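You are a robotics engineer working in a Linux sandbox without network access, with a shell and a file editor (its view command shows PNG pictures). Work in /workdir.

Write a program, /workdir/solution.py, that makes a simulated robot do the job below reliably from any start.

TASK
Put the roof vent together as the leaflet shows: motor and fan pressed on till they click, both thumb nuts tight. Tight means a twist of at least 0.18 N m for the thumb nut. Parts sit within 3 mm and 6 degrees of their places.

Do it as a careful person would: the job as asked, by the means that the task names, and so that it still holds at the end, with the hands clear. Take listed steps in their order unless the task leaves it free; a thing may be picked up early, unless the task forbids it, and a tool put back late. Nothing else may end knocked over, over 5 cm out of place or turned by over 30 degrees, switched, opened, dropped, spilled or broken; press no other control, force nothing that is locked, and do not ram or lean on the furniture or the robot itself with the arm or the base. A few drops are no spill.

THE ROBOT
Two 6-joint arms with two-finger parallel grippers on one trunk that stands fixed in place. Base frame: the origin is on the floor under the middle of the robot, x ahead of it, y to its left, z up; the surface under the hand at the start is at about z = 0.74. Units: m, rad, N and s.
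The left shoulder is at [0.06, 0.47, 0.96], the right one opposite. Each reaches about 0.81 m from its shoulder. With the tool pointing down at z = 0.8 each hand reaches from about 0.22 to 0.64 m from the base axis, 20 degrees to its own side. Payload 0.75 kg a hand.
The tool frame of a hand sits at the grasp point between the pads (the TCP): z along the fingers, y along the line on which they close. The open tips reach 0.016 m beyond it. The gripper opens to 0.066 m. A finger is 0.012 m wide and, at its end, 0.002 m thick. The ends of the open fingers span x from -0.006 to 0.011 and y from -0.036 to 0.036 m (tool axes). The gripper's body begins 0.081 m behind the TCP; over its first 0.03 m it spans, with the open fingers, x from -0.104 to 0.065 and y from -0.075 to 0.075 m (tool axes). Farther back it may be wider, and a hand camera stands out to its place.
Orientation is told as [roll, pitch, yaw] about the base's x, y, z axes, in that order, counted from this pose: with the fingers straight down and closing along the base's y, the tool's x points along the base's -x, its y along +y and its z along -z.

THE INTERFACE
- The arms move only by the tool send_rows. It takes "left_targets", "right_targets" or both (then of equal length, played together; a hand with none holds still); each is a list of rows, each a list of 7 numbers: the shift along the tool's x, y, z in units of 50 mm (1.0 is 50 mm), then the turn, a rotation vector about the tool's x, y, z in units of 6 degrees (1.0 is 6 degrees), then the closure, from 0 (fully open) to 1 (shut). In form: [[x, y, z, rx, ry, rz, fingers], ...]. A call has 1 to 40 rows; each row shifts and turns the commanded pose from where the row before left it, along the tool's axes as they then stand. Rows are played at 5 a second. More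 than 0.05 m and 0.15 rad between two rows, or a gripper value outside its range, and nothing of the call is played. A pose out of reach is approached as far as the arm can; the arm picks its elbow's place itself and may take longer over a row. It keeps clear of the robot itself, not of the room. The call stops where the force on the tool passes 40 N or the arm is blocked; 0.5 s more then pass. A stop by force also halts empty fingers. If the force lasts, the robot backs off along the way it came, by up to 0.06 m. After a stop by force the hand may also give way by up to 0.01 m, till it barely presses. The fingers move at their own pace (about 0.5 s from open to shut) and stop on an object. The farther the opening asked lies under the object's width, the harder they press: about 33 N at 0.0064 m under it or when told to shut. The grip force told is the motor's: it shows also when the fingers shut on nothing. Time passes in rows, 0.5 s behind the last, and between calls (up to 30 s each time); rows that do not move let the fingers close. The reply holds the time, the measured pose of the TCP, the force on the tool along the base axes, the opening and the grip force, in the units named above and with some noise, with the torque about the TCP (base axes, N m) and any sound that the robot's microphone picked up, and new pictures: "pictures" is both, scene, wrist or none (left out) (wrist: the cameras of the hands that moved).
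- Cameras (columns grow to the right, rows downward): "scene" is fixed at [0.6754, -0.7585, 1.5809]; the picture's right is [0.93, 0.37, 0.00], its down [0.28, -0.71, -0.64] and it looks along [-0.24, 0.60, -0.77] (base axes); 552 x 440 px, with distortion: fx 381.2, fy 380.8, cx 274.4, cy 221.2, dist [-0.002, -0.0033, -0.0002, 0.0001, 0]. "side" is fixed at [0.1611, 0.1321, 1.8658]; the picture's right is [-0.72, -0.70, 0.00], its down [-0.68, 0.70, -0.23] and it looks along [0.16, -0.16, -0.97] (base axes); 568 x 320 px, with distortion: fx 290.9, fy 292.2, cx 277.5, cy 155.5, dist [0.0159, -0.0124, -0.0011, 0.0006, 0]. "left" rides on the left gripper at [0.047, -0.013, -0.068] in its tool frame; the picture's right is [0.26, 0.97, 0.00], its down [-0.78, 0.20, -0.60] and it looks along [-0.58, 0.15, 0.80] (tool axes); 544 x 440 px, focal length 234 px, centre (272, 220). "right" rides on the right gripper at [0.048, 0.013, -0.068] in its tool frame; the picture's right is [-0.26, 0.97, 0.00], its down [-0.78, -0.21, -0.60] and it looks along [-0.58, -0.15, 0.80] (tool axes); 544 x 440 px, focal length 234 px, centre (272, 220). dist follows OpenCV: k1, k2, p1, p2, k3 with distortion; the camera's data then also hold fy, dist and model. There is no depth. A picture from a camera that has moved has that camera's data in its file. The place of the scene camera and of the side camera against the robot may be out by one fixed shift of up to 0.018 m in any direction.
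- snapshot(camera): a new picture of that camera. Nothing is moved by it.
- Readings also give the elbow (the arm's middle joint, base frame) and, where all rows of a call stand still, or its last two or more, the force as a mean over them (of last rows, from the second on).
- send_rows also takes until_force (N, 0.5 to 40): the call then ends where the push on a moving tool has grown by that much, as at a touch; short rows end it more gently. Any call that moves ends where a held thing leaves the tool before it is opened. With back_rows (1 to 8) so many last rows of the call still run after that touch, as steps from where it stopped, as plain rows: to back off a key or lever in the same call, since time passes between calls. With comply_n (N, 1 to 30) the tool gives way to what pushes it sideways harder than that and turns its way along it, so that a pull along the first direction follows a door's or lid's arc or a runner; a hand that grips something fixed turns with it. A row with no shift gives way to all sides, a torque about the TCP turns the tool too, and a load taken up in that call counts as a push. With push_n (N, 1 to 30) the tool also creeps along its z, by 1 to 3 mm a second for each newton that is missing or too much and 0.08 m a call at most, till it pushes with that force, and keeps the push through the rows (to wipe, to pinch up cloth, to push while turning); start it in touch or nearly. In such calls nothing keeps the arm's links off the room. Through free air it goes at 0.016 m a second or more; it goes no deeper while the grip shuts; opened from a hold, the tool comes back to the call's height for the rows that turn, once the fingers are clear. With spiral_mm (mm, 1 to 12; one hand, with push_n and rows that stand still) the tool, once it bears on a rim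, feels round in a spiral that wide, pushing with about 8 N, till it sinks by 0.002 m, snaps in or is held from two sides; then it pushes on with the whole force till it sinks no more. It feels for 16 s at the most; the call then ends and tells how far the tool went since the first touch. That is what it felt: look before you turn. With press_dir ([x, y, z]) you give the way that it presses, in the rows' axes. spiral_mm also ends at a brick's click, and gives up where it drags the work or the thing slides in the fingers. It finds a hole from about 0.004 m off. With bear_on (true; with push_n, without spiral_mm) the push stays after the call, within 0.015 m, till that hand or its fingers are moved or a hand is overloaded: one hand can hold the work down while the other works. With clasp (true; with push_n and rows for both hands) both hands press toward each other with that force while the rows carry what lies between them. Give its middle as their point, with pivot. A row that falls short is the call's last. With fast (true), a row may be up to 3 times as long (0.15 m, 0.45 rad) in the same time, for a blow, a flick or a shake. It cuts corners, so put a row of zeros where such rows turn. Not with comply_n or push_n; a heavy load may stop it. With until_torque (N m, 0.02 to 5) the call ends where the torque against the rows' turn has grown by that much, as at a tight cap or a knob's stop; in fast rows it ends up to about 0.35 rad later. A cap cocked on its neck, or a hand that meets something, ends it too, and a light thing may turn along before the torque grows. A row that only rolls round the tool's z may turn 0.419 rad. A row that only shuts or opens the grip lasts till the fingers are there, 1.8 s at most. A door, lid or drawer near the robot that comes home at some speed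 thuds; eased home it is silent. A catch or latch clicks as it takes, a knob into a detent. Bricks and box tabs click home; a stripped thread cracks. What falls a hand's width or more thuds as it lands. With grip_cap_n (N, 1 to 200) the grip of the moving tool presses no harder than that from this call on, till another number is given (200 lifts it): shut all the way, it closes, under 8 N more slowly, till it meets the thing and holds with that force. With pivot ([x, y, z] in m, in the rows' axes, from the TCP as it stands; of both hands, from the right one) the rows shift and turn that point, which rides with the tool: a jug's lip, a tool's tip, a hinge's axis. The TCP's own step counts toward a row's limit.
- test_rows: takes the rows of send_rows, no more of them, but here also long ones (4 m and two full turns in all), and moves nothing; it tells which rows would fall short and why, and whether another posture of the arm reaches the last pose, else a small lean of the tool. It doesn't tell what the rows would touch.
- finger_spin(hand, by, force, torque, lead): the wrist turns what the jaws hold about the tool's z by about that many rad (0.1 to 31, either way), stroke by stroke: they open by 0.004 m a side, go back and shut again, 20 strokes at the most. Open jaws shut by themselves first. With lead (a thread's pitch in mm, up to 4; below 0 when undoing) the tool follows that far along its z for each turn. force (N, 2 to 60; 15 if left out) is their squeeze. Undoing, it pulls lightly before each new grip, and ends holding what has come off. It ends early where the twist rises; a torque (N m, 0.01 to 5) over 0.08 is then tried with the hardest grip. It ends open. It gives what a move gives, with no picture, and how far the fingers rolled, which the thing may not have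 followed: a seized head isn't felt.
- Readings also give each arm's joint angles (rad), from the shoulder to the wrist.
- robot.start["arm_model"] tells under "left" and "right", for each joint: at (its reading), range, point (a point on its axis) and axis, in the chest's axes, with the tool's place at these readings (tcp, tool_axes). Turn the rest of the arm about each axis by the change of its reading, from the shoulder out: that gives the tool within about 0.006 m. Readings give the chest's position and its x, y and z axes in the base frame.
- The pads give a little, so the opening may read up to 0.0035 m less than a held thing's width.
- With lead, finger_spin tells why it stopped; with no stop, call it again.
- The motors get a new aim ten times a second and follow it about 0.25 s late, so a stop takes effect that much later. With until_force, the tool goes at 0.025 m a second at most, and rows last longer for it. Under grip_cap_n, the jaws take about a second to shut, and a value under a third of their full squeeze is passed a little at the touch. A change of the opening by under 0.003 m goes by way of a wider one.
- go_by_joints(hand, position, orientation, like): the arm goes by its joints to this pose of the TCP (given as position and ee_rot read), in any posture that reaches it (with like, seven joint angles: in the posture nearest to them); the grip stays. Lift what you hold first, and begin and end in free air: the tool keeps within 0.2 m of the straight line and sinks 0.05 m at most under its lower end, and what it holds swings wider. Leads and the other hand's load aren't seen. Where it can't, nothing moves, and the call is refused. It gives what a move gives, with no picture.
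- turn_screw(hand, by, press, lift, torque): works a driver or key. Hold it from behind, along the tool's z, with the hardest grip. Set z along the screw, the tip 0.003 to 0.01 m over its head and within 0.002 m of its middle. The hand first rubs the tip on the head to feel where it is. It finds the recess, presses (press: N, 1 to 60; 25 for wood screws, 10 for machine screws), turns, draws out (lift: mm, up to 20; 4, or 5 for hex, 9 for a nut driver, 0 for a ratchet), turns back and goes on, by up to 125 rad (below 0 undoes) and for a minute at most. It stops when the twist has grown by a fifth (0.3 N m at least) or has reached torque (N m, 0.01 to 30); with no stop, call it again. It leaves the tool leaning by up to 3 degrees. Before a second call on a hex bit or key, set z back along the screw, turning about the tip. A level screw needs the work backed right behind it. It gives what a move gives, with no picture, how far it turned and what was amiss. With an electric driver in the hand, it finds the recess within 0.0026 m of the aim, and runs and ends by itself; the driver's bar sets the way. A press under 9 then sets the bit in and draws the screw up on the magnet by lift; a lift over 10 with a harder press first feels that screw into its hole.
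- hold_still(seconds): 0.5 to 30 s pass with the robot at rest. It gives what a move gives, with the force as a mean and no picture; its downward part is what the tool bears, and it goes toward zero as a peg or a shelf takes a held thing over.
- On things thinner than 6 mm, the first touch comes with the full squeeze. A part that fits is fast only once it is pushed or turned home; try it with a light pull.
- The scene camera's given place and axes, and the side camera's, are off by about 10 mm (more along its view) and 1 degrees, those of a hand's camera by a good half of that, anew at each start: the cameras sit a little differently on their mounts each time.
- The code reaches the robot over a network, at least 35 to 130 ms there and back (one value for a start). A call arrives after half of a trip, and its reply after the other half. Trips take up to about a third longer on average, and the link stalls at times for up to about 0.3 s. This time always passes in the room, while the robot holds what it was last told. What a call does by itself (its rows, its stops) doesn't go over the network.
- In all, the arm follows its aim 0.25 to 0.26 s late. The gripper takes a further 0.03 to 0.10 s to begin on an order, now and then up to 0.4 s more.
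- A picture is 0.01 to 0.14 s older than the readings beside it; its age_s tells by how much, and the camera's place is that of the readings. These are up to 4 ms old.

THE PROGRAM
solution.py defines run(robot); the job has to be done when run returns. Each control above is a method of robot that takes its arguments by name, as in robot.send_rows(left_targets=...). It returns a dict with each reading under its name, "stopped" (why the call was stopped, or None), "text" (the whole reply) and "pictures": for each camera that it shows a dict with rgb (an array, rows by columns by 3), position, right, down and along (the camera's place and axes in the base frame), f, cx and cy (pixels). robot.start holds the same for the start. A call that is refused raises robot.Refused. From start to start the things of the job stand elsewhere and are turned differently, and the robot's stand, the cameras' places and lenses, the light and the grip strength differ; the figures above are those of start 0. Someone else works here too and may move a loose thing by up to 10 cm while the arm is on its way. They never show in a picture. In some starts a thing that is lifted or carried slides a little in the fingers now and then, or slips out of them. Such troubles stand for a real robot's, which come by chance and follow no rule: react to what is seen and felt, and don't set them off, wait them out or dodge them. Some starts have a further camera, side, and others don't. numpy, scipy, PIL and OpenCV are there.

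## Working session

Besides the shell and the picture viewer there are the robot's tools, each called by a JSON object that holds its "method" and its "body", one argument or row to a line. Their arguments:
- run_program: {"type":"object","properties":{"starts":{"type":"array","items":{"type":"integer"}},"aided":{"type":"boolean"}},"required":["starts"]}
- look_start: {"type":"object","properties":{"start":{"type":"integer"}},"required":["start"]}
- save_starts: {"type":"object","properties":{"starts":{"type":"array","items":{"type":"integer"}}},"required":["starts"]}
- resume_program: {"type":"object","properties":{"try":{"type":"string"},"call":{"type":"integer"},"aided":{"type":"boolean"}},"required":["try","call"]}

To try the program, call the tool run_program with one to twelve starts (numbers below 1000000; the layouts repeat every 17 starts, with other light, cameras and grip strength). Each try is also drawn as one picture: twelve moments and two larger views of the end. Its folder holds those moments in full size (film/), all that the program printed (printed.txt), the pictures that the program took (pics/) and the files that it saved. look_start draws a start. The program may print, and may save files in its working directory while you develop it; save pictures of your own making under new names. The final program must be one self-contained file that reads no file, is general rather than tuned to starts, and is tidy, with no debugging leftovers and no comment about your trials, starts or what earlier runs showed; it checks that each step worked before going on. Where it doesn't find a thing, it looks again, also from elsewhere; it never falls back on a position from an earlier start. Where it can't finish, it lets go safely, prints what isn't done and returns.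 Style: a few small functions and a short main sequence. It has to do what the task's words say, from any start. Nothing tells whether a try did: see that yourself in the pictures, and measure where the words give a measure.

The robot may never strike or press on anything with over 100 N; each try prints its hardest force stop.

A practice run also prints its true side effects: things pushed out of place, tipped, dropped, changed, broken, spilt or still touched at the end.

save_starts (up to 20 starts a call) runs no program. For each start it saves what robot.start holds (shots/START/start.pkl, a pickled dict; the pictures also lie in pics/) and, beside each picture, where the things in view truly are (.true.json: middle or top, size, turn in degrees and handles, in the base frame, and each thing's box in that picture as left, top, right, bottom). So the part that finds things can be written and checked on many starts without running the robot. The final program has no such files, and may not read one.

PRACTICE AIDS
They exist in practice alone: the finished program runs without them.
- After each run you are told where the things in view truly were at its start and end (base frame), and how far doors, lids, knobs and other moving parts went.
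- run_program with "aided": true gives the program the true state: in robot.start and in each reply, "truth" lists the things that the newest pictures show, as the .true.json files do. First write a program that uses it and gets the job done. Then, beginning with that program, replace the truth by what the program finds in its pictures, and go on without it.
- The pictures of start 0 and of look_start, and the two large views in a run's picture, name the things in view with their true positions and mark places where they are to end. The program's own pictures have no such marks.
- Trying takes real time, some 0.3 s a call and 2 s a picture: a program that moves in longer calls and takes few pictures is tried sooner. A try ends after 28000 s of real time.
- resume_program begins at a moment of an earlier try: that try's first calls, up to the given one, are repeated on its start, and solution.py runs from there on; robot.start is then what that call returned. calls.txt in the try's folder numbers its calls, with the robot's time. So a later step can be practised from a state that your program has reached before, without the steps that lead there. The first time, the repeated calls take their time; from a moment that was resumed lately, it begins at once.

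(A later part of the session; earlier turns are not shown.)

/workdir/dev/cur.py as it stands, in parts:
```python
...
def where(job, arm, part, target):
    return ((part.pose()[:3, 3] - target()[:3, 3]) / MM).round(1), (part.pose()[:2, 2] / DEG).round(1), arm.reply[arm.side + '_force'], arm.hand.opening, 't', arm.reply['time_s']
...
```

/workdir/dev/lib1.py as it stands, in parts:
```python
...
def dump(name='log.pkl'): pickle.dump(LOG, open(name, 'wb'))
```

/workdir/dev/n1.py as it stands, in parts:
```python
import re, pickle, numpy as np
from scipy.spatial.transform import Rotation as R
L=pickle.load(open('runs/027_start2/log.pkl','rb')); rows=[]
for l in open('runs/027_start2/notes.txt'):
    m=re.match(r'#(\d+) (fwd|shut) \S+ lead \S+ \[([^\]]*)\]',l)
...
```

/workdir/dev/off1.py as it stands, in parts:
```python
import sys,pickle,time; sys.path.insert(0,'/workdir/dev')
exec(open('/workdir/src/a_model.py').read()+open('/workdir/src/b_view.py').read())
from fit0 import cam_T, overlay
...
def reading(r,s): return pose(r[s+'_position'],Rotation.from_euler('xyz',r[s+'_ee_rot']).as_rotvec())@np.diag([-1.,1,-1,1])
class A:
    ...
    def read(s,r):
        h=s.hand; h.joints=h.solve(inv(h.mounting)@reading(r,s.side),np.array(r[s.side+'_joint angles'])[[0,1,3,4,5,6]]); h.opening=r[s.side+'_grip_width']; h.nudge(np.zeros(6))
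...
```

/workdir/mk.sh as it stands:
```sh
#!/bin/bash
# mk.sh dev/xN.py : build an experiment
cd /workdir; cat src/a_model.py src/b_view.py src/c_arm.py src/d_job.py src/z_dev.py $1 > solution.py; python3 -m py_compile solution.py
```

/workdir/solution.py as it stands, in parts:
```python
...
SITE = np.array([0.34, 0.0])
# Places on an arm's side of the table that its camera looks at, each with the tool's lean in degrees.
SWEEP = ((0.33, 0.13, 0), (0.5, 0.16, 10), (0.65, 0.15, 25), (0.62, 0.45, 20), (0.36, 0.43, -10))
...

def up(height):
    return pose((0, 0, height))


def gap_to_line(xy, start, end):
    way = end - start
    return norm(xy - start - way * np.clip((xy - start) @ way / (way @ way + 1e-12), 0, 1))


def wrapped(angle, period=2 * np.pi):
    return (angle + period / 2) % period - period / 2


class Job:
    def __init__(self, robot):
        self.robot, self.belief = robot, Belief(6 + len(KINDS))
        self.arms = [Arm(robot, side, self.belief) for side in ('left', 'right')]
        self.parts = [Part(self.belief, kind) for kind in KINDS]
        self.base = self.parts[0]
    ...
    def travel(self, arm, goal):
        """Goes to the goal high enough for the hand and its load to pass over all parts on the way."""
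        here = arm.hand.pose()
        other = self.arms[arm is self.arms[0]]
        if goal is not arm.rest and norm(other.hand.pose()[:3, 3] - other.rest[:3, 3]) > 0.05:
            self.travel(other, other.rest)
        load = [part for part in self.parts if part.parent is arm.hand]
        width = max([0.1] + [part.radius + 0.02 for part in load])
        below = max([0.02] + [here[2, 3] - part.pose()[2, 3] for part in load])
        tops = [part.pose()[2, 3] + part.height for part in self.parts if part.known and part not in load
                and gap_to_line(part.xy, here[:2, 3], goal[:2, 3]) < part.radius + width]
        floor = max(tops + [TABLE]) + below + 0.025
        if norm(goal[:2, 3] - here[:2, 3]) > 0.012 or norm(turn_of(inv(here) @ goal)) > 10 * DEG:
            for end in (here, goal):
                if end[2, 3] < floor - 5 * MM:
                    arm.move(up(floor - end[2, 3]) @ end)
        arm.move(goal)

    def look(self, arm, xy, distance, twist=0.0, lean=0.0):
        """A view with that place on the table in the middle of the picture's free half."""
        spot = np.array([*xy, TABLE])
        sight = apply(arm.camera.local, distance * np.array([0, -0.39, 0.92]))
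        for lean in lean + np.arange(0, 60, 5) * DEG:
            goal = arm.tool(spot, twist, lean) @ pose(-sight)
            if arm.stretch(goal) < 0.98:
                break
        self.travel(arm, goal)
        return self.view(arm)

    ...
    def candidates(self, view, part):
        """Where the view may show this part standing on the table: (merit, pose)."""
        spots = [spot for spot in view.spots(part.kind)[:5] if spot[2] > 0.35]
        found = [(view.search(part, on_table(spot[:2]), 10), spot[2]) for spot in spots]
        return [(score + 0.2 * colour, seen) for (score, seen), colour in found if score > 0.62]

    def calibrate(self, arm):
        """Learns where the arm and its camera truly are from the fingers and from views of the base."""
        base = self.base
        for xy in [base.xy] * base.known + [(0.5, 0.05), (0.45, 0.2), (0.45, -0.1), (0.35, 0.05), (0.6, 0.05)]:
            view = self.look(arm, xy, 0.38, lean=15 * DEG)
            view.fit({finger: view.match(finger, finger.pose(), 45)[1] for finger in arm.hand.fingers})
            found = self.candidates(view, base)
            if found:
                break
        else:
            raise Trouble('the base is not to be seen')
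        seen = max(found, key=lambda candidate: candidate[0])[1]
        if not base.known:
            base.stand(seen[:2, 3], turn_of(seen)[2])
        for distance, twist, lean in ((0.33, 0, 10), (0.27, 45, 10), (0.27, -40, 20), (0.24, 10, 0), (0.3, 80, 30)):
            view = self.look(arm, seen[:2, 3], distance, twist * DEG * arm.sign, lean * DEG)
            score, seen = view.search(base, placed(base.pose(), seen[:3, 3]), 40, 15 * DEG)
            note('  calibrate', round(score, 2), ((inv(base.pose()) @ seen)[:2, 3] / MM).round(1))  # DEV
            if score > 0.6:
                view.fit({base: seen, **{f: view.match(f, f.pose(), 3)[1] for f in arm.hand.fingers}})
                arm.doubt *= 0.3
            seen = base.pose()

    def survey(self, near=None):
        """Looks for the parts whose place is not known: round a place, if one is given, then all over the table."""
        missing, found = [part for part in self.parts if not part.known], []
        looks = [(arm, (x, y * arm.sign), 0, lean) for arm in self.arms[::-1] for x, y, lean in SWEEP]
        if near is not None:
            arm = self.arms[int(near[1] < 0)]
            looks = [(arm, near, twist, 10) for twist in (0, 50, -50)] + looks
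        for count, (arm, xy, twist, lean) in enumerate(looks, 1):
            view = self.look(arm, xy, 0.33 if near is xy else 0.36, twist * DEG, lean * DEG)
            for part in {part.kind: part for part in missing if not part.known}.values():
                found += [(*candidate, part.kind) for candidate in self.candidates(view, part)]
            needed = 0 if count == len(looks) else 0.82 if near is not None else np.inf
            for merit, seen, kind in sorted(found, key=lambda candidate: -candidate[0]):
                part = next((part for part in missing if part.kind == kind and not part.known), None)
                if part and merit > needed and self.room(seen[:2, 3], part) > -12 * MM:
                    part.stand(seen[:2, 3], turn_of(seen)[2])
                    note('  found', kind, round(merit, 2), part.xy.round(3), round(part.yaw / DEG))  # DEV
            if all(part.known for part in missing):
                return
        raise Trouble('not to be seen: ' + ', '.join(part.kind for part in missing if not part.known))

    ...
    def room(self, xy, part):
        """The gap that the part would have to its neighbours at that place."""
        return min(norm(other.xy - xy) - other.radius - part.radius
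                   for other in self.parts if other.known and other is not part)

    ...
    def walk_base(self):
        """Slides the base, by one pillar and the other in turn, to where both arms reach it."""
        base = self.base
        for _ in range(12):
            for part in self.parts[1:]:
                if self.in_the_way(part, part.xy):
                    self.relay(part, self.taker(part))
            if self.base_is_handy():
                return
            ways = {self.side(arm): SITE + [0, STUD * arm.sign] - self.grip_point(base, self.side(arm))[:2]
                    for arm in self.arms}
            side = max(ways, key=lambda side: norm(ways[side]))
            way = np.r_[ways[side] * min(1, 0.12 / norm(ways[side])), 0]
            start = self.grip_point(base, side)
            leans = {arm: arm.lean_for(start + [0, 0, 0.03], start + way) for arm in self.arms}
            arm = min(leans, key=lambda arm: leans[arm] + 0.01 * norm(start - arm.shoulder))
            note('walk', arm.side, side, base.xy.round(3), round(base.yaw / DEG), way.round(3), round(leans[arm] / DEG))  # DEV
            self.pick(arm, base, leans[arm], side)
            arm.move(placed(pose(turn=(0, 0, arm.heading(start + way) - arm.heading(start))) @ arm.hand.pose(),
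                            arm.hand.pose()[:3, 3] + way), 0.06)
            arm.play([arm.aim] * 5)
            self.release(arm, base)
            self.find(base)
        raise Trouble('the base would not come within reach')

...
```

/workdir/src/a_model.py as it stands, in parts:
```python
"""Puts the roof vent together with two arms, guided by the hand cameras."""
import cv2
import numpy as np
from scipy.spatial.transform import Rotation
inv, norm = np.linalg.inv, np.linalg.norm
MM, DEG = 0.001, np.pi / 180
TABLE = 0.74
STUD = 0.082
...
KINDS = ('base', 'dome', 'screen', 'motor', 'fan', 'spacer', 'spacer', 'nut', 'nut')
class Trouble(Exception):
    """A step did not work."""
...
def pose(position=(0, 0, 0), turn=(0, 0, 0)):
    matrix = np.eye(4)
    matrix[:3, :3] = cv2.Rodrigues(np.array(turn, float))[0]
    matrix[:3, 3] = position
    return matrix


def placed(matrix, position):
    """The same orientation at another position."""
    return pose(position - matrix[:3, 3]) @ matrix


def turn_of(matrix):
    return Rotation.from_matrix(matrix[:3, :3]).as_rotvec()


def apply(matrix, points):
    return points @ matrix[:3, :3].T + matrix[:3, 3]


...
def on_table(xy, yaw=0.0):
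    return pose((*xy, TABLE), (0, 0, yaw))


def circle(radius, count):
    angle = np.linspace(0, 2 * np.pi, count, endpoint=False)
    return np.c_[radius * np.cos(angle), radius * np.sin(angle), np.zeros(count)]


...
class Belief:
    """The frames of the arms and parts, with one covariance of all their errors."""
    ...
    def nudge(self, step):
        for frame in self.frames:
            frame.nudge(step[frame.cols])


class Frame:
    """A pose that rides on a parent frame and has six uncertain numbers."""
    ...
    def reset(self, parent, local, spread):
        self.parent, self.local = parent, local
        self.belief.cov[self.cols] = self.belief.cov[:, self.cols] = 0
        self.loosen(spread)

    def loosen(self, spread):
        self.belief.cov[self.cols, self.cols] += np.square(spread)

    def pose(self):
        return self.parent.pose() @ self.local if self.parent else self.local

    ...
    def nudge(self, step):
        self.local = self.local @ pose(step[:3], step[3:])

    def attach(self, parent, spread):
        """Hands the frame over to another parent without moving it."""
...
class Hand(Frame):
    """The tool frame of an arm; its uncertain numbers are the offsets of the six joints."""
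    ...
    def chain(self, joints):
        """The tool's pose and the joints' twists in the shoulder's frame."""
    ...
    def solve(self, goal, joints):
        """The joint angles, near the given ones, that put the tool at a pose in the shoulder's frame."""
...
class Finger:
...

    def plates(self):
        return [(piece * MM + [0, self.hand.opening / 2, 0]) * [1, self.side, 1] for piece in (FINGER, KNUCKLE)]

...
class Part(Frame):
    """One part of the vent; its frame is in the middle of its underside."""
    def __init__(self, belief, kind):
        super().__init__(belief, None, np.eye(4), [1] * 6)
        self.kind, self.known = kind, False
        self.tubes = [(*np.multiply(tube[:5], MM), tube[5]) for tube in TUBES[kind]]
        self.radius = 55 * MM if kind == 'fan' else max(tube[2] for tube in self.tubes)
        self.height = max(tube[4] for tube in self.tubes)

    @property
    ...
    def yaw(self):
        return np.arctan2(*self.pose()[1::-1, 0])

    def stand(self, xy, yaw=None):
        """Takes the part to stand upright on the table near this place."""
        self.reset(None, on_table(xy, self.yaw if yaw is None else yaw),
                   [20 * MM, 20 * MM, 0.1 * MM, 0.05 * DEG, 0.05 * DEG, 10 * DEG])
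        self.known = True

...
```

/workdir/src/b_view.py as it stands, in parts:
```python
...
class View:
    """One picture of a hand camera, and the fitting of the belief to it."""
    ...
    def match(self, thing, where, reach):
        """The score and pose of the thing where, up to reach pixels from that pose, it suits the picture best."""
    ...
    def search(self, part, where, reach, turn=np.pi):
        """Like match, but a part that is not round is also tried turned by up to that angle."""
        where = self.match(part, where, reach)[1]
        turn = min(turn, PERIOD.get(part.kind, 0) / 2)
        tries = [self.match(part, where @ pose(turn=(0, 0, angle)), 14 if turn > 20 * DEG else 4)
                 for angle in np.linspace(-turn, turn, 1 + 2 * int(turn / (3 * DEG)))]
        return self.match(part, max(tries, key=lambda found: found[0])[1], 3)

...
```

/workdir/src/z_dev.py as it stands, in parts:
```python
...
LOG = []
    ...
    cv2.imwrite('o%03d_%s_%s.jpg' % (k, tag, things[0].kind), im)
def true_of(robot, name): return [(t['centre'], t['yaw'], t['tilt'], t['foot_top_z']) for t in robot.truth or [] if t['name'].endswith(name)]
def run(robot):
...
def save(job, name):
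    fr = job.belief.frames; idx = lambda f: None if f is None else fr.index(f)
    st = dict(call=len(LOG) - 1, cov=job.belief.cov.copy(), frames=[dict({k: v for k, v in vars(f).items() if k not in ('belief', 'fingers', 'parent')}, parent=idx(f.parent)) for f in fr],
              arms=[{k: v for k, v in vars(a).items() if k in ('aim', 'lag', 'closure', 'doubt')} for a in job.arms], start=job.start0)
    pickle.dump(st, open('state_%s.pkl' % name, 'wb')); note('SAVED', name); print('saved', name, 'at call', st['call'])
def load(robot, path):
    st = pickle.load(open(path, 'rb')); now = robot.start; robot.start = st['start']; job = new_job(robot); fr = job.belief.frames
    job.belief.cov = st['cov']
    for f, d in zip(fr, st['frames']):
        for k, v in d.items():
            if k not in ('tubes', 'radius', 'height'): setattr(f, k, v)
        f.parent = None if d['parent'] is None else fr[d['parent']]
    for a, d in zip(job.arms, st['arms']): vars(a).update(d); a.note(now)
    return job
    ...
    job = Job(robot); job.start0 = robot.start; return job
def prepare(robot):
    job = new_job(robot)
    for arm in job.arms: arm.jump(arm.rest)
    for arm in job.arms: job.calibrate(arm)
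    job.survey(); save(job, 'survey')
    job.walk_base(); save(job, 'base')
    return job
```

```bash
cd /workdir
cp -r src src_old; python3 - <<'EOF'
import pickle,glob,json,numpy as np
L=pickle.load(open('runs/016_start2/log.pkl','rb'))
for n,k,r in L:
    if 'heard' in r['text']: print({a:b for a,b in r.items() if a not in('text','pictures','truth') and not a.startswith(('left','right','chest'))},[l for l in r['text'].split('\n') if 'heard' in l])
L=pickle.load(open('runs/027_start2/log.pkl','rb')); print(L[182][2]['stopped'], list(L[182][2].keys()))
s=pickle.load(open('shots/0/start.pkl','rb')); print(s['arm_model']['left']['range'])
lay={}
for i in range(17):
    T=[]
    for f in glob.glob(f'shots/{i}/pics/*.true.json')+glob.glob(f'shots/{i}/*.true.json'):
        d=json.load(open(f)); d=d if isinstance(d,list) else d.get('things',d)
        for t in d:
            e=(t['name'],tuple(t['centre'][:2]),t['yaw'])
            if e not in T: T.append(e)
    lay[i]=sorted(T); print(i,' '.join('%s(%d,%d)'%(n.split()[-1][:3],c[0]*100+.5,round(c[1]*100)) for n,c,y in lay[i]))
pickle.dump(lay,open('dev/layouts.pkl','wb'))
EOF
```

```text
{'stopped': 'stopped in row 5 (left hand): it sank and bears again, or is held from two sides; the commanded pose is now the measured one', 'time_s': 334.5, 'the left tool went since the first touch': [-0.0017, 0.0, -0.0099], 'heard': 'snap', 'stopped in row 5 (left hand)': 'it sank and bears again, or is held from two sides; the commanded pose is now the measured one'} ['heard: snap']
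{'stopped': None, 'time_s': 340.6, 'heard': 'pop'} ['heard: pop']
stopped in row 1 (right hand): the held thing left the tool; the commanded pose is now the measured one ['stopped', 'text', 'time_s', 'left_position', 'left_ee_rot', 'left_force', 'left_ft_torque', 'left_grip_width', 'left_finger_force', 'left_joint angles', 'left_elbow', 'right_position', 'right_ee_rot', 'right_force', 'right_ft_torque', 'right_grip_width', 'right_finger_force', 'right_joint angles', 'right_elbow', "right joints allow a turn about the tool's z of", 'chest position', 'chest axes', 'stopped in row 1 (right hand)', 'truth', 'pictures']
[[-3.05433, 3.05433], [-1.81514, 1.22173], [0.0, 0.0], [0.03491, 3.10669], [-3.05433, 3.05433], [-1.8326, 2.19911], [-3.05433, 3.05433]]
0 fan(34,30) mot(37,17) scr(50,26) spa(30,-41) spa(35,-15) nut(30,-16) nut(31,2) bas(51,1) dom(49,-40)
1 fan(58,41) mot(31,-2) scr(44,18) spa(37,8) spa(39,-2) nut(37,-46) nut(44,-22) bas(54,-3) dom(67,-33)
2 fan(35,41) mot(27,9) scr(50,32) spa(34,-25) spa(64,-8) nut(34,-9) nut(51,-7) bas(47,9) dom(54,-27)
3 fan(36,30) mot(34,15) scr(53,16) spa(30,2) spa(32,-26) nut(30,-13) nut(55,-20) bas(45,-5) dom(53,-39)
4 fan(60,42) mot(41,36) scr(60,28) spa(30,2) spa(33,-31) nut(34,-21) nut(37,-3) bas(52,2) dom(68,-28)
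5 fan(38,36) mot(34,3) scr(44,19) spa(29,-29) spa(30,16) nut(32,-15) nut(36,-9) bas(52,-2) dom(46,-36)
6 fan(49,52) mot(29,39) scr(49,33) spa(54,-5) spa(58,-6) nut(30,7) nut(35,8) bas(48,10) dom(48,-28)
7 fan(30,37) mot(33,18) scr(46,28) spa(28,4) spa(55,2) nut(22,-21) nut(32,-41) bas(41,0) dom(43,-25)
8 fan(42,25) mot(37,13) scr(60,17) spa(30,14) spa(32,8) nut(43,-18) nut(44,-30) bas(55,-2) dom(50,-47)
9 fan(40,25) mot(28,1) scr(56,25) spa(31,-5) spa(44,-17) nut(33,-31) nut(36,-25) bas(47,0) dom(56,-35)
10 fan(35,32) mot(45,19) scr(62,28) lea(75,-8) spa(28,5) spa(42,-23) nut(28,-15) nut(33,-23) bas(44,-2) dom(39,-39)
11 fan(38,26) mot(39,4) scr(66,32) spa(30,-29) spa(38,-5) nut(42,-49) nut(44,-8) bas(57,7) dom(56,-26)
12 fan(37,37) mot(49,36) scr(61,39) spa(36,-27) spa(38,11) nut(31,4) nut(33,-3) bas(52,18) dom(54,-9)
13 fan(37,29) mot(30,12) scr(55,22) spa(28,-11) spa(38,8) nut(30,-25) nut(38,2) bas(53,-4) dom(55,-36)
14 fan(36,46) mot(29,-10) scr(48,30) spa(32,-26) spa(41,20) nut(23,10) nut(33,-1) bas(47,5) dom(47,-24)
15 fan(33,34) mot(38,18) scr(56,31) spa(29,-7) spa(44,14) nut(27,-13) nut(32,-35) bas(44,-1) dom(47,-31)
16 fan(55,43) mot(32,2) scr(52,20) spa(35,-23) spa(37,-3) nut(37,-12) nut(40,-18) bas(52,-3) dom(66,-31)
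```

View /workdir/runs/027_start2/film.png

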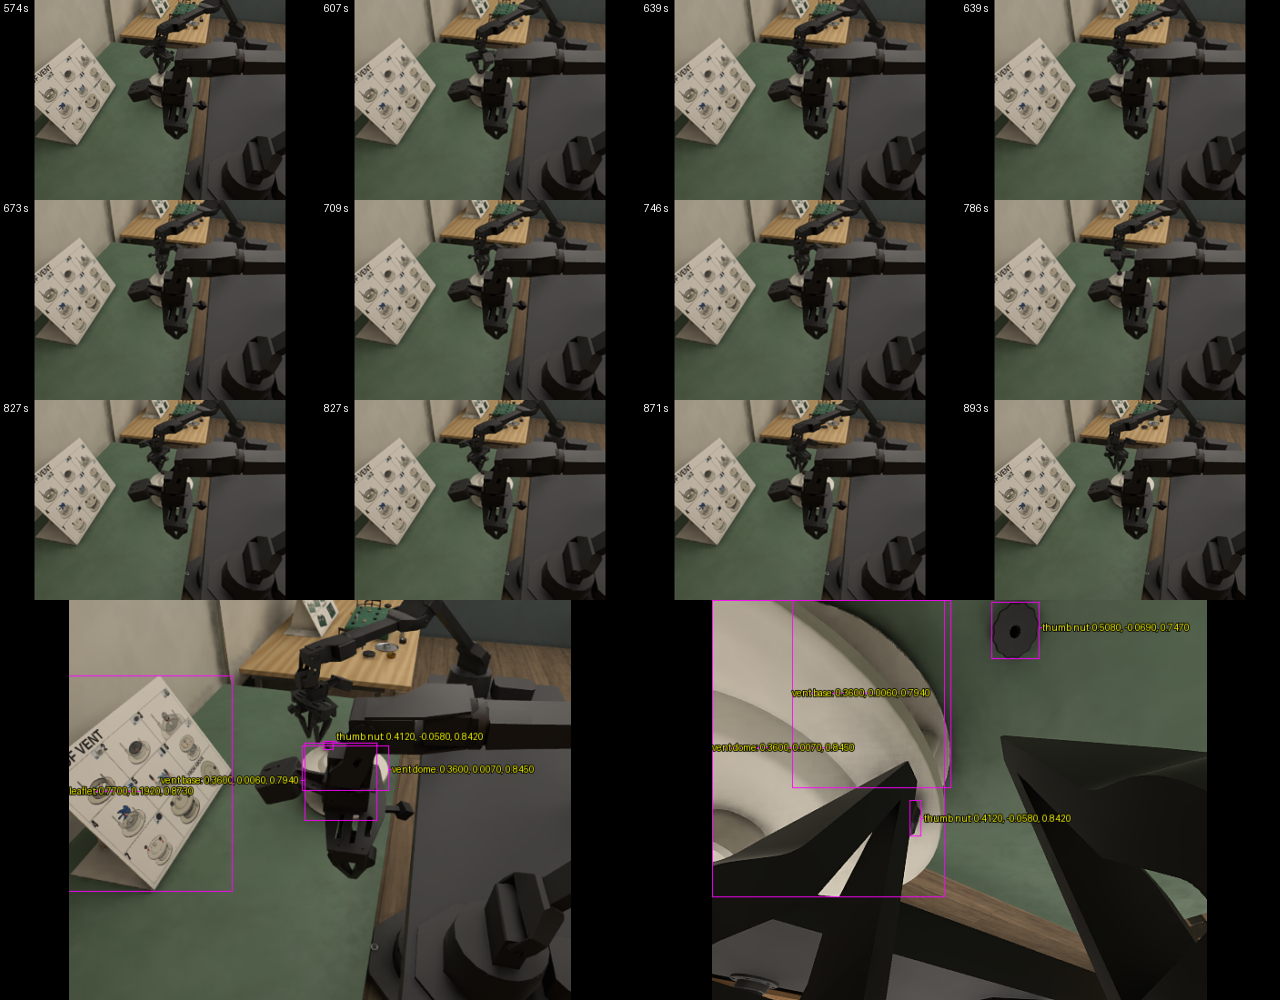

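```bash
cd /workdir; cat > src/c_arm.py <<'EOF'


# ---------------------------------------------------------------- moving

DOWN = np.diag([-1.0, 1, -1, 1])
WRIST, PAD = np.array([0, 0, -0.2]), np.array([3, 0, 11]) * MM
REACH, SAG, STIFFNESS = 0.582, 8 * MM, 240
# For each joint: the least step for which it is led through its slack, and half of that slack.
SLACK = np.array([[0.025, np.inf, np.inf, np.inf, np.inf, 0.15], [0.2, 0, 0, 0, 0, 0.3]]) * DEG


class Arm:
    """One arm with its hand and camera. Goals are true poses; the aim is what the robot was told."""

    def __init__(self, robot, side, belief):
        self.robot, self.side, self.sign = robot, side, 1 if side == 'left' else -1
        self.hand = Hand(belief, robot.start['arm_model'][side], np.array(robot.start['chest position']))
        self.shoulder, self.sounds = self.hand.mounting[:3, 3], []
        self.note(robot.start)
        shot = robot.start['pictures'][side]
        camera = pose(shot['position'], turn_of(np.transpose([shot['right'], shot['down'], shot['along']])))
        self.camera = Frame(belief, self.hand, inv(self.reading) @ camera, [5 * MM] * 3 + [0.6 * DEG] * 3)
        self.aim, self.closure, self.doubt, self.adrift = self.reading, 0.0, 1.0, False
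        self.rest = self.tool(np.array([0.27, 0.48 * self.sign, 1.0]))

    def note(self, reply):
        """Takes over the readings of a reply."""
        hand, side = self.hand, self.side
        turn = Rotation.from_euler('xyz', reply[side + '_ee_rot']).as_rotvec()
        self.reply, self.reading = reply, pose(reply[side + '_position'], turn) @ DOWN
        self.push, self.twist = reply[side + '_force'][2], -self.reading[:3, 2] @ reply[side + '_ft_torque']
        self.sounds += re.findall('snap|click|pop|crack', str(reply.get('heard')))
        hand.joints = hand.solve(inv(hand.mounting) @ self.reading, np.delete(reply[side + '_joint angles'], 2))
        hand.opening = reply[side + '_grip_width']
        hand.nudge(np.zeros(6))

    def snapshot(self):
        self.play([self.aim], pictures='wrist')
        return self.reply['pictures'][self.side]

    def heading(self, point):
        return np.arctan2(point[1] - self.shoulder[1], point[0] - self.shoulder[0])

    def tool(self, point, lean=0.0, swing=0.0, twist=0.0):
        """The tool at a point: leaning away from the shoulder, swung about the vertical, twisted about its axis."""
        return (pose(point, (0, 0, self.heading(point) + swing)) @ pose(turn=(0, -lean, 0))
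                @ pose(turn=(0, 0, twist)) @ DOWN)

    def stretch(self, goal):
        """The share of the arm's reach that a pose takes."""
        return norm(apply(goal, WRIST) - self.hand.parent.pose()[:3, 3]) / REACH

    def within_reach(self, goal):
        """The pose, drawn level toward the shoulder as far as the arm's length demands."""
        arm = apply(goal, WRIST) - self.hand.parent.pose()[:3, 3]
        excess = 1 - np.sqrt((1.025 * REACH) ** 2 - arm[2] ** 2) / norm(arm[:2])
        return pose(-max(excess, 0) * arm * [1, 1, 0]) @ goal

    def joints_for(self, goal):
        """The joint readings at which the tool truly has that pose."""
        hand = self.hand
        start = hand.joints + [0, 0, 0, 0, 0, turn_of(inv(hand.pose()) @ goal)[2]]
        return wrapped(hand.solve(inv(hand.parent.pose()) @ goal, start) - hand.offsets)

    def aimed_joints(self):
        return self.hand.solve(inv(self.hand.mounting) @ self.aim, self.hand.joints)

    def aim_at(self, joints):
        return self.hand.mounting @ self.hand.chain(joints)[0]

    def play(self, aims, **options):
        """Sends the rows that lead through these aims; tells whether they ran out without the torque growing."""
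        rows = []
        for aim in aims:
            step, self.aim = inv(self.aim) @ aim, aim
            rows.append([*map(float, step[:3, 3] / 0.05), *map(float, turn_of(step) / (6 * DEG)), self.closure])
        for first in range(0, len(rows), 40):
            self.note(self.robot.send_rows(**{self.side + '_targets': rows[first:first + 40]}, **options))
            stopped = self.reply['stopped']
            if stopped or 'out of reach' in self.reply['text']:
                self.aim, self.adrift = self.reading, True
                if stopped and 'torque grew' not in stopped:
                    raise Trouble(stopped)
                return False
        return True

    def move(self, goal, speed=0.2):
        """Goes along a straight line to the goal, with the tool turning as the joints would turn it."""
        first, last = self.aimed_joints(), self.joints_for(self.within_reach(up(SAG) @ goal))
        begin, end = self.aim, self.aim_at(last)
        way = (end - begin)[:3, 3]
        turn = max(norm(turn_of(inv(begin) @ end)), np.abs(last - first)[[3, 5]].sum() / 1.5)
        count = int(max(norm(way) * 5 / speed, turn / 0.09)) + 1
        self.play([placed(self.aim_at(first + share * (last - first)), begin[:3, 3] + share * way)
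                   for share in np.arange(1, count + 1) / count])

    def steer(self, goal, point, drop):
        """One short step down and toward the goal, with the joints led through their slack."""
        hand, here = self.hand, self.hand.pose()
        turn = turn_of(goal @ inv(here))
        turn[:2] *= 0.5 * (norm(turn[:2]) > 0.8 * DEG)
        turn *= min(1, 4 * DEG / (norm(turn) + 1e-9))
        miss = np.clip(apply(goal, point) - apply(here, point), -15 * MM, 15 * MM)
        wanted = placed(pose(turn=turn) @ here, apply(here, point) + [*(0.65 * miss[:2]), -drop]) @ pose(-point)
        step, lead = wrapped(self.joints_for(wanted) - hand.joints), wrapped(self.aimed_joints() - hand.joints)
        lead = np.where((abs(step) > SLACK[0]) & (lead * np.sign(step) < SLACK[1]), SLACK[1] * np.sign(step), lead)
        self.play([self.aim_at(hand.joints + step + lead)])

    def press(self, force):
        """Pushes straight down and lets up: the joints are told to go as much farther as they give under that force."""
        tool, twists = self.hand.chain(self.hand.joints)
        give = twists.T @ np.r_[0, 0, -force, np.cross(tool[:3, 3], [0, 0, -force])] / STIFFNESS
        aims = [self.aim_at(self.aimed_joints() + share * give) for share in np.linspace(0, 1, 9)]
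        self.play(aims + aims[-1:] * 2)
        note('  pressed', force, self.reply[self.side + '_force'], self.reply[self.side + '_ft_torque'], (self.reading[:3, 3] / MM).round(1), self.sounds)  # DEV
        self.play(aims[::-2])

    def roll(self, angle, rate, **options):
        """Turns the hand about the line through the middle of its pads."""
        count = int(abs(angle) / rate) + 1
        return self.play([self.aim @ pose(PAD, (0, 0, angle * k / count)) @ pose(-PAD) for k in range(1, count + 1)],
                         **options)

    def jump(self, aim):
        """Goes by the joints, which also makes the aim known exactly."""
        like = np.insert(self.hand.joints, 2, 0).tolist() if self.adrift else None
        turn = Rotation.from_matrix((aim @ DOWN)[:3, :3]).as_euler('xyz').tolist()
        self.note(self.robot.go_by_joints(hand=self.side, position=aim[:3, 3].tolist(), orientation=turn,
                                          **({'like': like} if like else {})))
        self.aim, self.adrift = aim, False

    def rise(self, height):
        self.move(up(height) @ self.hand.pose(), 0.1)
        if self.adrift:
            self.jump(self.aim)

    def grip(self, opening):
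        self.closure = float(np.clip(1 - opening / 0.066, 0, 1))
        self.play([self.aim] * 2)
EOF
python3 - <<'EOF'
import re
p='/workdir/src/a_model.py'; s=open(p).read()
s=s.replace('import cv2\n','import re\n\nimport cv2\n')
s=s.replace('''def circle(radius, count):''','''def up(height):
    return pose((0, 0, height))


def yaw_of(matrix):
    return np.arctan2(matrix[1, 0], matrix[0, 0])


def wrapped(angle, period=2 * np.pi):
    return (angle + period / 2) % period - period / 2


def gap_to_line(xy, start, end):
    way = end - start
    return norm(xy - start - way * np.clip((xy - start) @ way / (way @ way + 1e-12), 0, 1))


def circle(radius, count):''')
s=s.replace("return np.arctan2(*self.pose()[1::-1, 0])","return yaw_of(self.pose())")
s=s.replace('''        self.radius = 55 * MM if kind == 'fan' else max(tube[2] for tube in self.tubes)
        self.height = max(tube[4] for tube in self.tubes)
''','''        self.bulk = self.tubes + [(0, 0, 54 * MM, 0, 12 * MM, '')] * (kind == 'fan')

    @property
    def radius(self):
        return max(tube[2] for tube in self.bulk)

    @property
    def top(self):
        return self.pose()[2, 3] + max(tube[4] for tube in self.bulk)
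''')
s=s.replace('''    def plates(self):
        count = 5''','''    def absorb(self, part, x, z):
        """Makes a part that has been fitted at that place one with this part."""
        part.known = False
        self.tubes += [(x + offset, bore, radius, z + bottom, z + top, shown)
                       for offset, bore, radius, bottom, top, shown in part.bulk]
        self.bulk = self.tubes

    def plates(self):
        count = 5''')
open(p,'w').write(s)
EOF
cat > src/d_job.py <<'EOF'


# ---------------------------------------------------------------- finding the parts

# Places on an arm's side of the table that its camera looks at, each with the tool's lean in degrees.
SWEEP = ((0.33, 0.13, 0), (0.5, 0.16, 10), (0.65, 0.15, 25), (0.62, 0.45, 20), (0.36, 0.43, -10))


class Scene:
    """The arms and the parts, and the ways of looking at them."""

    def __init__(self, robot):
        self.robot, self.belief = robot, Belief(6 + len(KINDS))
        self.arms = [Arm(robot, side, self.belief) for side in ('left', 'right')]
        self.parts = [Part(self.belief, kind) for kind in KINDS]
        self.base = self.parts[0]

    def travel(self, arm, goal):
        """Goes to the goal high enough for the hand and its load to pass over all parts on the way."""
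        here, other = arm.hand.pose(), self.arms[arm is self.arms[0]]
        if goal is not arm.rest and norm(other.hand.pose()[:3, 3] - other.rest[:3, 3]) > 0.05:
            self.travel(other, other.rest)
        load = [part for part in self.parts if part.known and part.parent is arm.hand]
        below = max([0.02] + [here[2, 3] - part.pose()[2, 3] for part in load])
        tops = [part.top for part in self.parts if part.known and part not in load
                and gap_to_line(part.xy, here[:2, 3], goal[:2, 3]) < part.radius + 0.14]
        floor = max(tops + [TABLE + 0.02]) + below + 0.025
        if norm(goal[:2, 3] - here[:2, 3]) > 0.012 or norm(turn_of(inv(here) @ goal)) > 10 * DEG:
            for end in (here, goal):
                if end[2, 3] < floor - 5 * MM:
                    arm.move(up(floor - end[2, 3]) @ end)
        arm.move(goal)

    def view(self, arm):
        arm.hand.loosen([0.02 * DEG + arm.doubt * 0.5 * DEG] * 6)
        arm.camera.loosen(arm.doubt * np.array([MM] * 3 + [0.2 * DEG] * 3))
        return View(arm.snapshot(), arm.camera, self.parts)

    def look(self, arm, xy, distance, twist=0.0, lean=0.0):
        """A view with that place on the table in the middle of the picture's free half."""
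        sight = apply(arm.camera.local, distance * np.array([0, -0.39, 0.92]))
        for lean in lean + np.arange(0, 60, 5) * DEG:
            goal = arm.tool(np.array([*xy, TABLE]), lean, twist=twist) @ pose(-sight)
            if arm.stretch(goal) < 0.98:
                break
        self.travel(arm, goal)
        return self.view(arm)

    def check(self, arm, *things, reach=8):
        """Corrects the belief from a picture of these parts, and returns those that were seen near their places."""
        view, sightings = self.view(arm), {}
        for thing in things:
            held, drift = thing.parent is arm.hand, 0.5 * MM * (reach / 8) ** 2
            thing.loosen([drift, drift, drift * held, DEG * held, DEG * held, 3 * DEG if held else drift / 0.1])
            score, seen = view.search(thing, thing.pose(), reach, 9 * DEG if reach > 8 or thing.kind == 'fan' else 0)
            note('  sight', thing.kind, round(score, 2), ((inv(thing.pose()) @ seen)[:2, 3] / MM).round(1))  # DEV
            if score > 0.45:
                sightings[thing] = seen
        if sightings:
            view.fit(sightings)
        shot(view, things, 'check')  # DEV
        return list(sightings)

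    def candidates(self, view, part):
        """Where the view may show this part standing on the table: (merit, pose)."""
        spots = [spot for spot in view.spots(part.kind)[:5] if spot[2] > 0.35]
        found = [(view.search(part, on_table(spot[:2]), 10), spot[2]) for spot in spots]
        return [(score + 0.2 * colour, seen) for (score, seen), colour in found if score > 0.62]

    def calibrate(self, arm):
        """Learns where the arm and its camera truly are from the fingers and from views of the base."""
        base = self.base
        for xy in [base.xy] * base.known + [(0.5, 0.05), (0.45, 0.2), (0.45, -0.1), (0.35, 0.05), (0.6, 0.05)]:
            view = self.look(arm, xy, 0.38, lean=15 * DEG)
            view.fit({finger: view.match(finger, finger.pose(), 45)[1] for finger in arm.hand.fingers})
            found = self.candidates(view, base)
            if found:
                break
        else:
            raise Trouble('the base is not to be seen')
        seen = max(found, key=lambda candidate: candidate[0])[1]
        if not base.known:
            base.stand(seen[:2, 3], yaw_of(seen))
        for distance, twist, lean in ((0.33, 0, 10), (0.27, 45, 10), (0.27, -40, 20), (0.24, 10, 0), (0.3, 80, 30)):
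            view = self.look(arm, seen[:2, 3], distance, twist * DEG * arm.sign, lean * DEG)
            score, seen = view.search(base, placed(base.pose(), seen[:3, 3]), 40, 15 * DEG)
            note('  calibrate', round(score, 2), ((inv(base.pose()) @ seen)[:2, 3] / MM).round(1))  # DEV
            if score > 0.6:
                view.fit({base: seen, **{f: view.match(f, f.pose(), 3)[1] for f in arm.hand.fingers}})
                arm.doubt *= 0.3
            seen = base.pose()

    def room(self, xy, part):
        """The gap that the part would have to its neighbours at that place."""
        return min([1] + [norm(other.xy - xy) - other.radius - part.radius
                          for other in self.parts if other.known and other is not part])

    def survey(self, missing, near=None):
        """Looks for these parts: round a place, if one is given, then all over the table."""
        looks = [(arm, (x, y * arm.sign), 0, lean) for arm in self.arms[::-1] for x, y, lean in SWEEP]
        if near is not None:
            looks = [(self.arms[int(near[1] < 0)], near, twist, 10) for twist in (0, 50, -50)] + looks
        found = []
        for count, (arm, xy, twist, lean) in enumerate(looks, 1):
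            view = self.look(arm, xy, 0.33 if near is xy else 0.36, twist * DEG, lean * DEG)
            for part in {part.kind: part for part in missing if not part.known}.values():
                found += [(*candidate, part.kind) for candidate in self.candidates(view, part)]
            needed = 0 if count == len(looks) else 0.82 if near is not None else np.inf
            for merit, seen, kind in sorted(found, key=lambda candidate: -candidate[0]):
                part = next((part for part in missing if part.kind == kind and not part.known), None)
                if part and merit > needed and self.room(seen[:2, 3], part) > -12 * MM:
                    part.stand(seen[:2, 3], yaw_of(seen))
                    note('  found', kind, round(merit, 2), part.xy.round(3), round(part.yaw / DEG))  # DEV
            if all(part.known for part in missing):
                return
        raise Trouble('not to be seen: ' + ', '.join(part.kind for part in missing if not part.known))

    def find(self, part):
        part.known = False
        self.survey([part], part.xy)


# ---------------------------------------------------------------- the job

SITE = np.array([0.335, 0.0])
# For each part (mm): how high above its underside it is gripped and how wide it is there;
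# how high above the table it meets its post or stud, and how high it comes to rest.
SIZES = {'base': (45, 18.4, 0, 0), 'screen': (13.5, 32.8, 34.5, 9), 'motor': (17, 35, 35, 27), 'fan': (20, 20.4, 68, 57.5),
         'spacer': (26, 18, 109, 50), 'dome': (39, 27.2, 97, 80), 'nut': (11, 26.3, 109, 101)}
GRIP, WIDTH, MOUTH, SEAT = ({kind: sizes[k] * MM for kind, sizes in SIZES.items()} for k in range(4))
# The hand as boxes in the tool frame: x from and to, half width, z from and to (mm). The first two open with it.
BOXES = np.array([[-8, 13, 10, -5, 17], [-25, 28, 30, -81, -5], [25, 72, 40, -111, -52], [-104, 65, 75, -200, -81]])
SPARE, HOVER = 0.022, 0.035
TIGHT, STROKE = 0.27, 2.75


class Job(Scene):
    """The handling of the parts."""

    def clearance(self, goal, part, xy):
        """The gap between the open hand at that pose and all but the part, or pillar, that it grips at xy."""
        rims = [apply(other.pose(), circle(radius, 8 + int(radius / (2 * MM))) + [x, 0, top])
                for other in self.parts if other.known for x, _, radius, _, top, _ in other.bulk
                if (other is self.base or other is not part)
                and not (radius < 0.02 and norm(apply(other.pose(), np.array([x, 0, 0]))[:2] - xy) < 5 * MM)]
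        points = np.vstack(rims)
        x, y, z = apply(inv(goal), points[points[:, 2] > apply(goal, PAD)[2] - 7 * MM]).T
        boxes = BOXES * MM + np.outer([1, 1, 0, 0], [0, 0, (WIDTH[part.kind] + SPARE) / 2, 0, 0])
        return min(norm(np.maximum([np.maximum(x0 - x, x - x1), abs(y) - half, np.maximum(z0 - z, z - z1)], 0),
                        axis=0).min(initial=1) for x0, x1, half, z0, z1 in boxes)

    def grasp(self, arm, part, foot, lean, hover=HOVER):
        """The best pose of the tool for holding the part with its underside at foot, or None."""
        point = foot + [0, 0, GRIP[part.kind] + 4 * MM * np.sin(lean)]
        swings = sorted(np.arange(-90, 91, 15) * DEG, key=abs)
        goals = [arm.tool(point, lean, swing) @ pose(-PAD) for swing in swings]
        goals = [goal for goal in goals if max(arm.stretch(goal), arm.stretch(up(hover) @ goal)) <= 1]
        gaps = [min(self.clearance(goal, part, foot[:2]), 12 * MM) for goal in goals]
        return goals[int(np.argmax(gaps))] if max(gaps, default=0) > 3 * MM else None

    def plan(self, part, start, end, hover=HOVER, most=44):
        """An arm that can hold the part at both places with one lean, as little as may be, and its two poses."""
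        for lean in np.arange(0, most + 1, 4) * DEG:
            for arm in sorted(self.arms, key=lambda arm: norm(start + end - 2 * arm.shoulder)):
                first = self.grasp(arm, part, start, lean)
                last = None if first is None else self.grasp(arm, part, end, lean, hover)
                if last is not None:
                    return arm, first, last
        return None

    def descend(self, arm, goal, point, things, depth=0.0):
        """Lowers that point of the tool in short steps, guided by pictures, to the goal and as much deeper.

        Returns how far below the goal it was when it got there or met something."""
        looks, pushes = [0.04, 0.022, 0.011], []
        for _ in range(70):
            height = (apply(arm.hand.pose(), point) - apply(goal(), point))[2]
            pushes.append(arm.push)
            note('   down', ((apply(goal(), point) - apply(arm.hand.pose(), point)) / MM).round(1), (turn_of(goal() @ inv(arm.hand.pose())) / DEG).round(1), arm.reply[arm.side + '_force'])  # DEV
            if height + depth < 1.5 * MM or arm.push > np.median(pushes[:9]) + 5.5:
                break
            if looks and height < looks[0]:
                looks.pop(0)
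                self.check(arm, *things)
            arm.steer(goal(), point, min(3 * MM, height + depth))
        return -height

    def pick(self, arm, part, tool, foot=np.zeros(3)):
        """Grips the part, or the pillar at that place of it, with the tool turned as in that pose."""
        def goal():
            return placed(tool, apply(part.pose(), foot) + offset)

        offset = tool[:3, 3] - apply(part.pose(), foot)
        arm.closure = 1 - (WIDTH[part.kind] + SPARE) / 0.066
        self.travel(arm, up(0.07) @ goal())
        if not self.check(arm, part, reach=25):
            raise Trouble('the %s is not where it was' % part.kind)
        arm.move(up(HOVER) @ goal())
        short = -self.descend(arm, goal, PAD, [part])
        if not self.check(arm, part) or short > 4 * MM or norm(apply(inv(arm.hand.pose()) @ goal(), PAD) - PAD) > 5 * MM:
            raise Trouble('the hand did not get round the ' + part.kind)
        arm.grip(0)
        note('  width', arm.hand.opening, 'short', round(short / MM, 1))  # DEV
        if abs(arm.hand.opening - WIDTH[part.kind]) > 2.5 * MM:
            raise Trouble('the hand missed the ' + part.kind)

    def lift(self, arm, part, tool):
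        """Picks the part up from the table and looks how it lies in the hand."""
        self.pick(arm, part, tool)
        part.attach(arm.hand, [1 * MM] * 3 + [2 * DEG] * 3)
        self.check(arm, part)
        arm.rise(0.03)
        if not self.check(arm, part):
            raise Trouble('the %s is not in the hand' % part.kind)
        note('  held', (part.local[:3, 3] / MM).round(1), (part.local[:2, 2] / DEG).round(1))  # DEV

    def release(self, arm, part):
        arm.play([up(4 * MM) @ arm.aim])
        arm.grip(WIDTH[part.kind] + SPARE)
        arm.rise(0.045)

    def lower(self, arm, part, target, things, depth):
        """Brings the held part over its target and lowers it; returns how deep it got."""
        def goal():
            return target() @ inv(part.local)

        self.travel(arm, up(HOVER + 0.015) @ goal())
        arm.move(up(HOVER) @ goal())
        return self.descend(arm, goal, part.local[:3, 3], things, depth)

    def attempt(self, step, part, *args):
        """Does a step with a part; after trouble it lets go, finds the part anew and tries again."""
        for tries_left in range(4, -1, -1):
            try:
                return step(part, *args)
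            except Trouble as trouble:
                note('TROUBLE', step.__name__, part.kind, trouble); print('trouble at', len(LOG), step.__name__, part.kind, trouble)  # DEV
                self.let_go()
                if not tries_left:
                    raise
                self.find(part)

    def let_go(self):
        """Opens the hands and takes them up, clear of the parts."""
        for arm in self.arms:
            if arm.closure == 1:
                arm.grip(arm.hand.opening + SPARE)
            for part in self.parts:
                if part.known and part.parent is arm.hand:
                    part.stand(part.xy)
            if arm.hand.pose()[2, 3] < TABLE + 0.2:
                arm.rise(0.06)

    # ---- making room

    def in_the_way(self, part, xy, margin=0.025):
        return gap_to_line(xy, self.base.xy, self.site) < part.radius + self.base.radius + margin

    def shift(self, part):
        """Moves the part to a free place near the arms and out of the base's way."""
        spots = [np.array([x, y]) for x in np.arange(0.27, 0.5, 0.02) for y in np.arange(-0.44, 0.45, 0.02)]
        spots = [xy for xy in spots if xy[0] - part.radius > 0.25 and self.room(xy, part) > 0.03
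                 and not self.in_the_way(part, xy, 0.07)]
        for xy in sorted(spots, key=lambda xy: norm(xy - part.xy) + xy[0] - 5 * min(self.room(xy, part), 0.06))[:40]:
            plan = self.plan(part, part.pose()[:3, 3], np.r_[xy, TABLE])
            if plan:
                break
        else:
            raise Trouble('there is no way to move the ' + part.kind)
        arm, first, last = plan
        note('SHIFT', part.kind, part.xy.round(3), xy.round(2), arm.side, 'lean', round(np.arccos(-first[2, 2]) / DEG))  # DEV
        self.lift(arm, part, first)
        target = on_table(xy, yaw_of(last @ part.local))
        self.lower(arm, part, lambda: target, [part], 6 * MM)
        part.stand(part.xy)
        self.release(arm, part)

    def stud(self, side):
        return apply(self.base.pose(), np.array([side * STUD, 0, 0]))

    def base_is_handy(self):
        """Whether both arms reach the middle of the base, and one of them each stud, from above."""
        def reaches(arm, side, lean):
            return arm.stretch(arm.tool(self.stud(side) + [0, 0, 0.17], lean)) < 0.99

        return (all(reaches(arm, 0, 6 * DEG) for arm in self.arms)
                and all(any(reaches(arm, side, 0) for arm in self.arms) for side in (-1, 1)))

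    def drag(self, base):
        """Slides the pillar that is farther from its place at the site some way toward it."""
        left = 1 if np.sin(base.yaw) > 0 else -1
        ways = {side: np.r_[SITE + [0, STUD * side * left], TABLE] - self.stud(side) for side in (-1, 1)}
        for side in sorted(ways, key=lambda side: -norm(ways[side])):
            way = ways[side] * min(1, 0.1 / norm(ways[side]))
            plan = self.plan(base, self.stud(side), self.stud(side) + way, hover=0)
            if plan:
                break
        else:
            raise Trouble('there is no way to move the base')
        arm, first, _ = plan
        note('DRAG', arm.side, side, base.xy.round(3), round(base.yaw / DEG), way.round(3), 'lean', round(np.arccos(-first[2, 2]) / DEG))  # DEV
        self.pick(arm, base, first, np.array([side * STUD, 0, 0]))
        here = arm.hand.pose()
        swing = arm.heading(here[:3, 3] + way) - arm.heading(here[:3, 3])
        arm.move(placed(pose(turn=(0, 0, swing)) @ here, here[:3, 3] + way), 0.05)
        arm.play([arm.aim] * 4)
        arm.grip(WIDTH['base'] + SPARE)
        arm.rise(0.09)
        self.find(base)

    def bring_base(self):
        """Clears a way for the base and slides it, by one pillar and the other, to where both arms reach it."""
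        for _ in range(12):
            self.site = self.base.xy if self.base_is_handy() else SITE
            for part in sorted(self.parts[1:], key=lambda part: -norm(part.xy - self.base.xy)):
                if part.known and self.in_the_way(part, part.xy):
                    self.attempt(self.shift, part)
            if self.base_is_handy():
                return
            self.attempt(self.drag, self.base)
        raise Trouble('the base would not come within reach')

    # ---- putting together

    def fit(self, part, side=0):
        """Puts the part on the post, or on the stud of that side, and presses it home if it is to click."""
        base, kind = self.base, part.kind
        mouth, seat = MOUTH[kind], SEAT[kind]
        for _ in range(2):
            plan = self.plan(part, part.pose()[:3, 3], self.stud(side) + [0, 0, seat], mouth - seat + HOVER, most=28)
            if plan:
                break
            self.shift(part)
        else:
            raise Trouble('the %s cannot be brought to its place' % kind)
        arm, first, last = plan
        local = inv(first) @ part.pose()
        yaw = yaw_of(inv(base.pose()) @ last @ local)
        yaw -= wrapped(yaw, np.pi) * (kind == 'dome')
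        note('FIT', kind, side, arm.side, 'lean', round(np.arccos(-first[2, 2]) / DEG))  # DEV
        self.travel(arm, base.pose() @ pose((side * STUD, 0, mouth + 0.02), (0, 0, yaw)) @ inv(local))
        if not self.check(arm, base, reach=25):
            self.find(base)
        self.lift(arm, part, first)
        for count in range(10):
            aside = 0.6 * MM * np.sqrt(count) * np.array([np.cos(2.4 * count), np.sin(2.4 * count)])
            place = pose((side * STUD + aside[0], aside[1], mouth), (0, 0, yaw))
            depth = self.lower(arm, part, lambda: base.pose() @ place, [part] + [base] * (kind != 'dome'), mouth - seat + 4 * MM)
            note('  depth', round(depth / MM, 1), 'of', round((mouth - seat) / MM), true_of(self.robot, kind), true_of(self.robot, 'base'))  # DEV
            if depth > 0.45 * min(mouth - seat, 0.025):
                break
        else:
            raise Trouble('the %s would not go on' % kind)
        if kind in ('motor', 'fan'):
            self.click(arm, part)
        place = pose((side * STUD, 0, seat), (0, 0, yaw))
        part.reset(base, place, [MM] * 3 + [0.5 * DEG] * 3)
        self.release(arm, part)
        self.check(arm, part, base)
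        note('  seated', ((part.local - place)[:3, 3] / MM).round(1), true_of(self.robot, kind), true_of(self.robot, 'base'))  # DEV
        if kind != 'nut':
            base.absorb(part, side * STUD, seat)

    def click(self, arm, part):
        """Presses the held part, harder each time, until it clicks."""
        for force in range(4, 33, 4):
            if arm.sounds[-1:] == ['snap']:
                arm.sounds.append('')
                return
            arm.press(force)
        raise Trouble('the %s did not click' % part.kind)

    def tighten(self, nut):
        """Runs the nut down stroke by stroke until it holds against the twist asked, also from a fresh grip."""
        arm = min(self.arms, key=lambda arm: norm(nut.pose()[:3, 3] - arm.shoulder))
        free, held = [], 0
        for _ in range(16):
            tool = arm.tool(nut.pose()[:3, 3] + [0, 0, GRIP['nut']])
            tool = tool @ pose(turn=(0, 0, -STROKE - arm.joints_for(tool)[5])) @ pose(-PAD)
            nut.loosen([0, 0, MM, 0, 0, 0])
            self.pick(arm, nut, tool)
            held = held + 1 if self.stroke(arm, free) else 0
            note('  stroke', held, round(np.median(free), 3), (nut.local[:3, 3] / MM).round(1), true_of(self.robot, 'nut'), true_of(self.robot, 'base'))  # DEV
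            self.release(arm, nut)
            if held == 2:
                return
        raise Trouble('a nut did not get tight')

    def stroke(self, arm, free):
        """Turns the held nut as far as the wrist goes; tells whether it got tight. free collects the idle twist."""
        careful = 0
        while arm.hand.joints[5] < STROKE - 0.1 and abs(arm.hand.opening - WIDTH['nut']) < 2.5 * MM:
            if careful or len(free) > 8 and arm.twist > np.median(free) + 0.1:
                arm.roll(3 * DEG, 0.06)
                careful = careful - 1 if careful else 6
            elif arm.roll(min(0.7, STROKE - arm.hand.joints[5]), 0.07, until_torque=0.15):
                free.append(arm.twist)
            else:
                careful = 10
            note('   roll', round(arm.hand.joints[5] / DEG), round(arm.twist, 2), arm.hand.opening, arm.reply[arm.side + '_force'], [t[1] for t in true_of(self.robot, 'nut') if t[0][2] > .8], [t[1] for t in true_of(self.robot, 'base')])  # DEV
            if free and arm.twist > np.median(free) + TIGHT:
                return True
        return False


def assemble(job):
    for arm in job.arms:
        arm.jump(arm.rest)
    for arm in job.arms:
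        job.calibrate(arm)
    job.survey(job.parts[1:])
    save(job, 'survey')  # DEV
    job.bring_base()
    save(job, 'base')  # DEV
    build(job)


def build(job, done=0):
    base, dome, screen, motor, fan, *small = job.parts
    left = 1 if np.sin(base.yaw) > 0 else -1
    spacers, nuts = ([(part, side) for part, side in zip(sorted(pair, key=lambda part: -part.xy[1]), (left, -left))]
                     for pair in (small[:2], small[2:]))
    steps = [(job.fit, screen), (job.fit, motor), (job.fit, fan), *[(job.fit, *s) for s in spacers], (job.fit, dome),
             *[(job.fit, *n) for n in nuts], *[(job.tighten, n[0]) for n in nuts]]
    for k, step in list(enumerate(steps))[done:]:
        job.attempt(*step)
        save(job, 'step%d' % (k + 1))  # DEV
    for arm in job.arms:
        job.travel(arm, arm.rest)
EOF
python3 - <<'EOF'
p='/workdir/src/z_dev.py'; s=open(p).read()
s=s.replace("def true_of(robot, name): return [(t['centre'], t['yaw'], t['tilt'], t['foot_top_z']) for t in robot.truth or [] if t['name'].endswith(name)]","def true_of(robot, name): return [(t['centre'], t['yaw'], t['tilt'], t['foot_top_z'][0]) for t in robot.truth or [] if t['name'].endswith(name)]")
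s=s.replace("('aim', 'lag', 'closure', 'doubt')} for a in job.arms], start=job.start0)","('aim', 'closure', 'doubt', 'adrift', 'sounds')} for a in job.arms], start=job.start0, site=getattr(job, 'site', None))")
s=s.replace("; print('saved', name, 'at call', st['call'])","")
s=s.replace("            if k not in ('tubes', 'radius', 'height'): setattr(f, k, v)","            setattr(f, k, v)")
s=s.replace("job.belief.cov = st['cov']","job.belief.cov = st['cov']; job.site = st['site']")
s=s[:s.index('def prepare')]
open(p,'w').write(s)
EOF
echo 'def main(robot): assemble(new_job(robot)); print("DONE")' > dev/full.py; ./mk.sh dev/full.py
```

```text
(no output)
```

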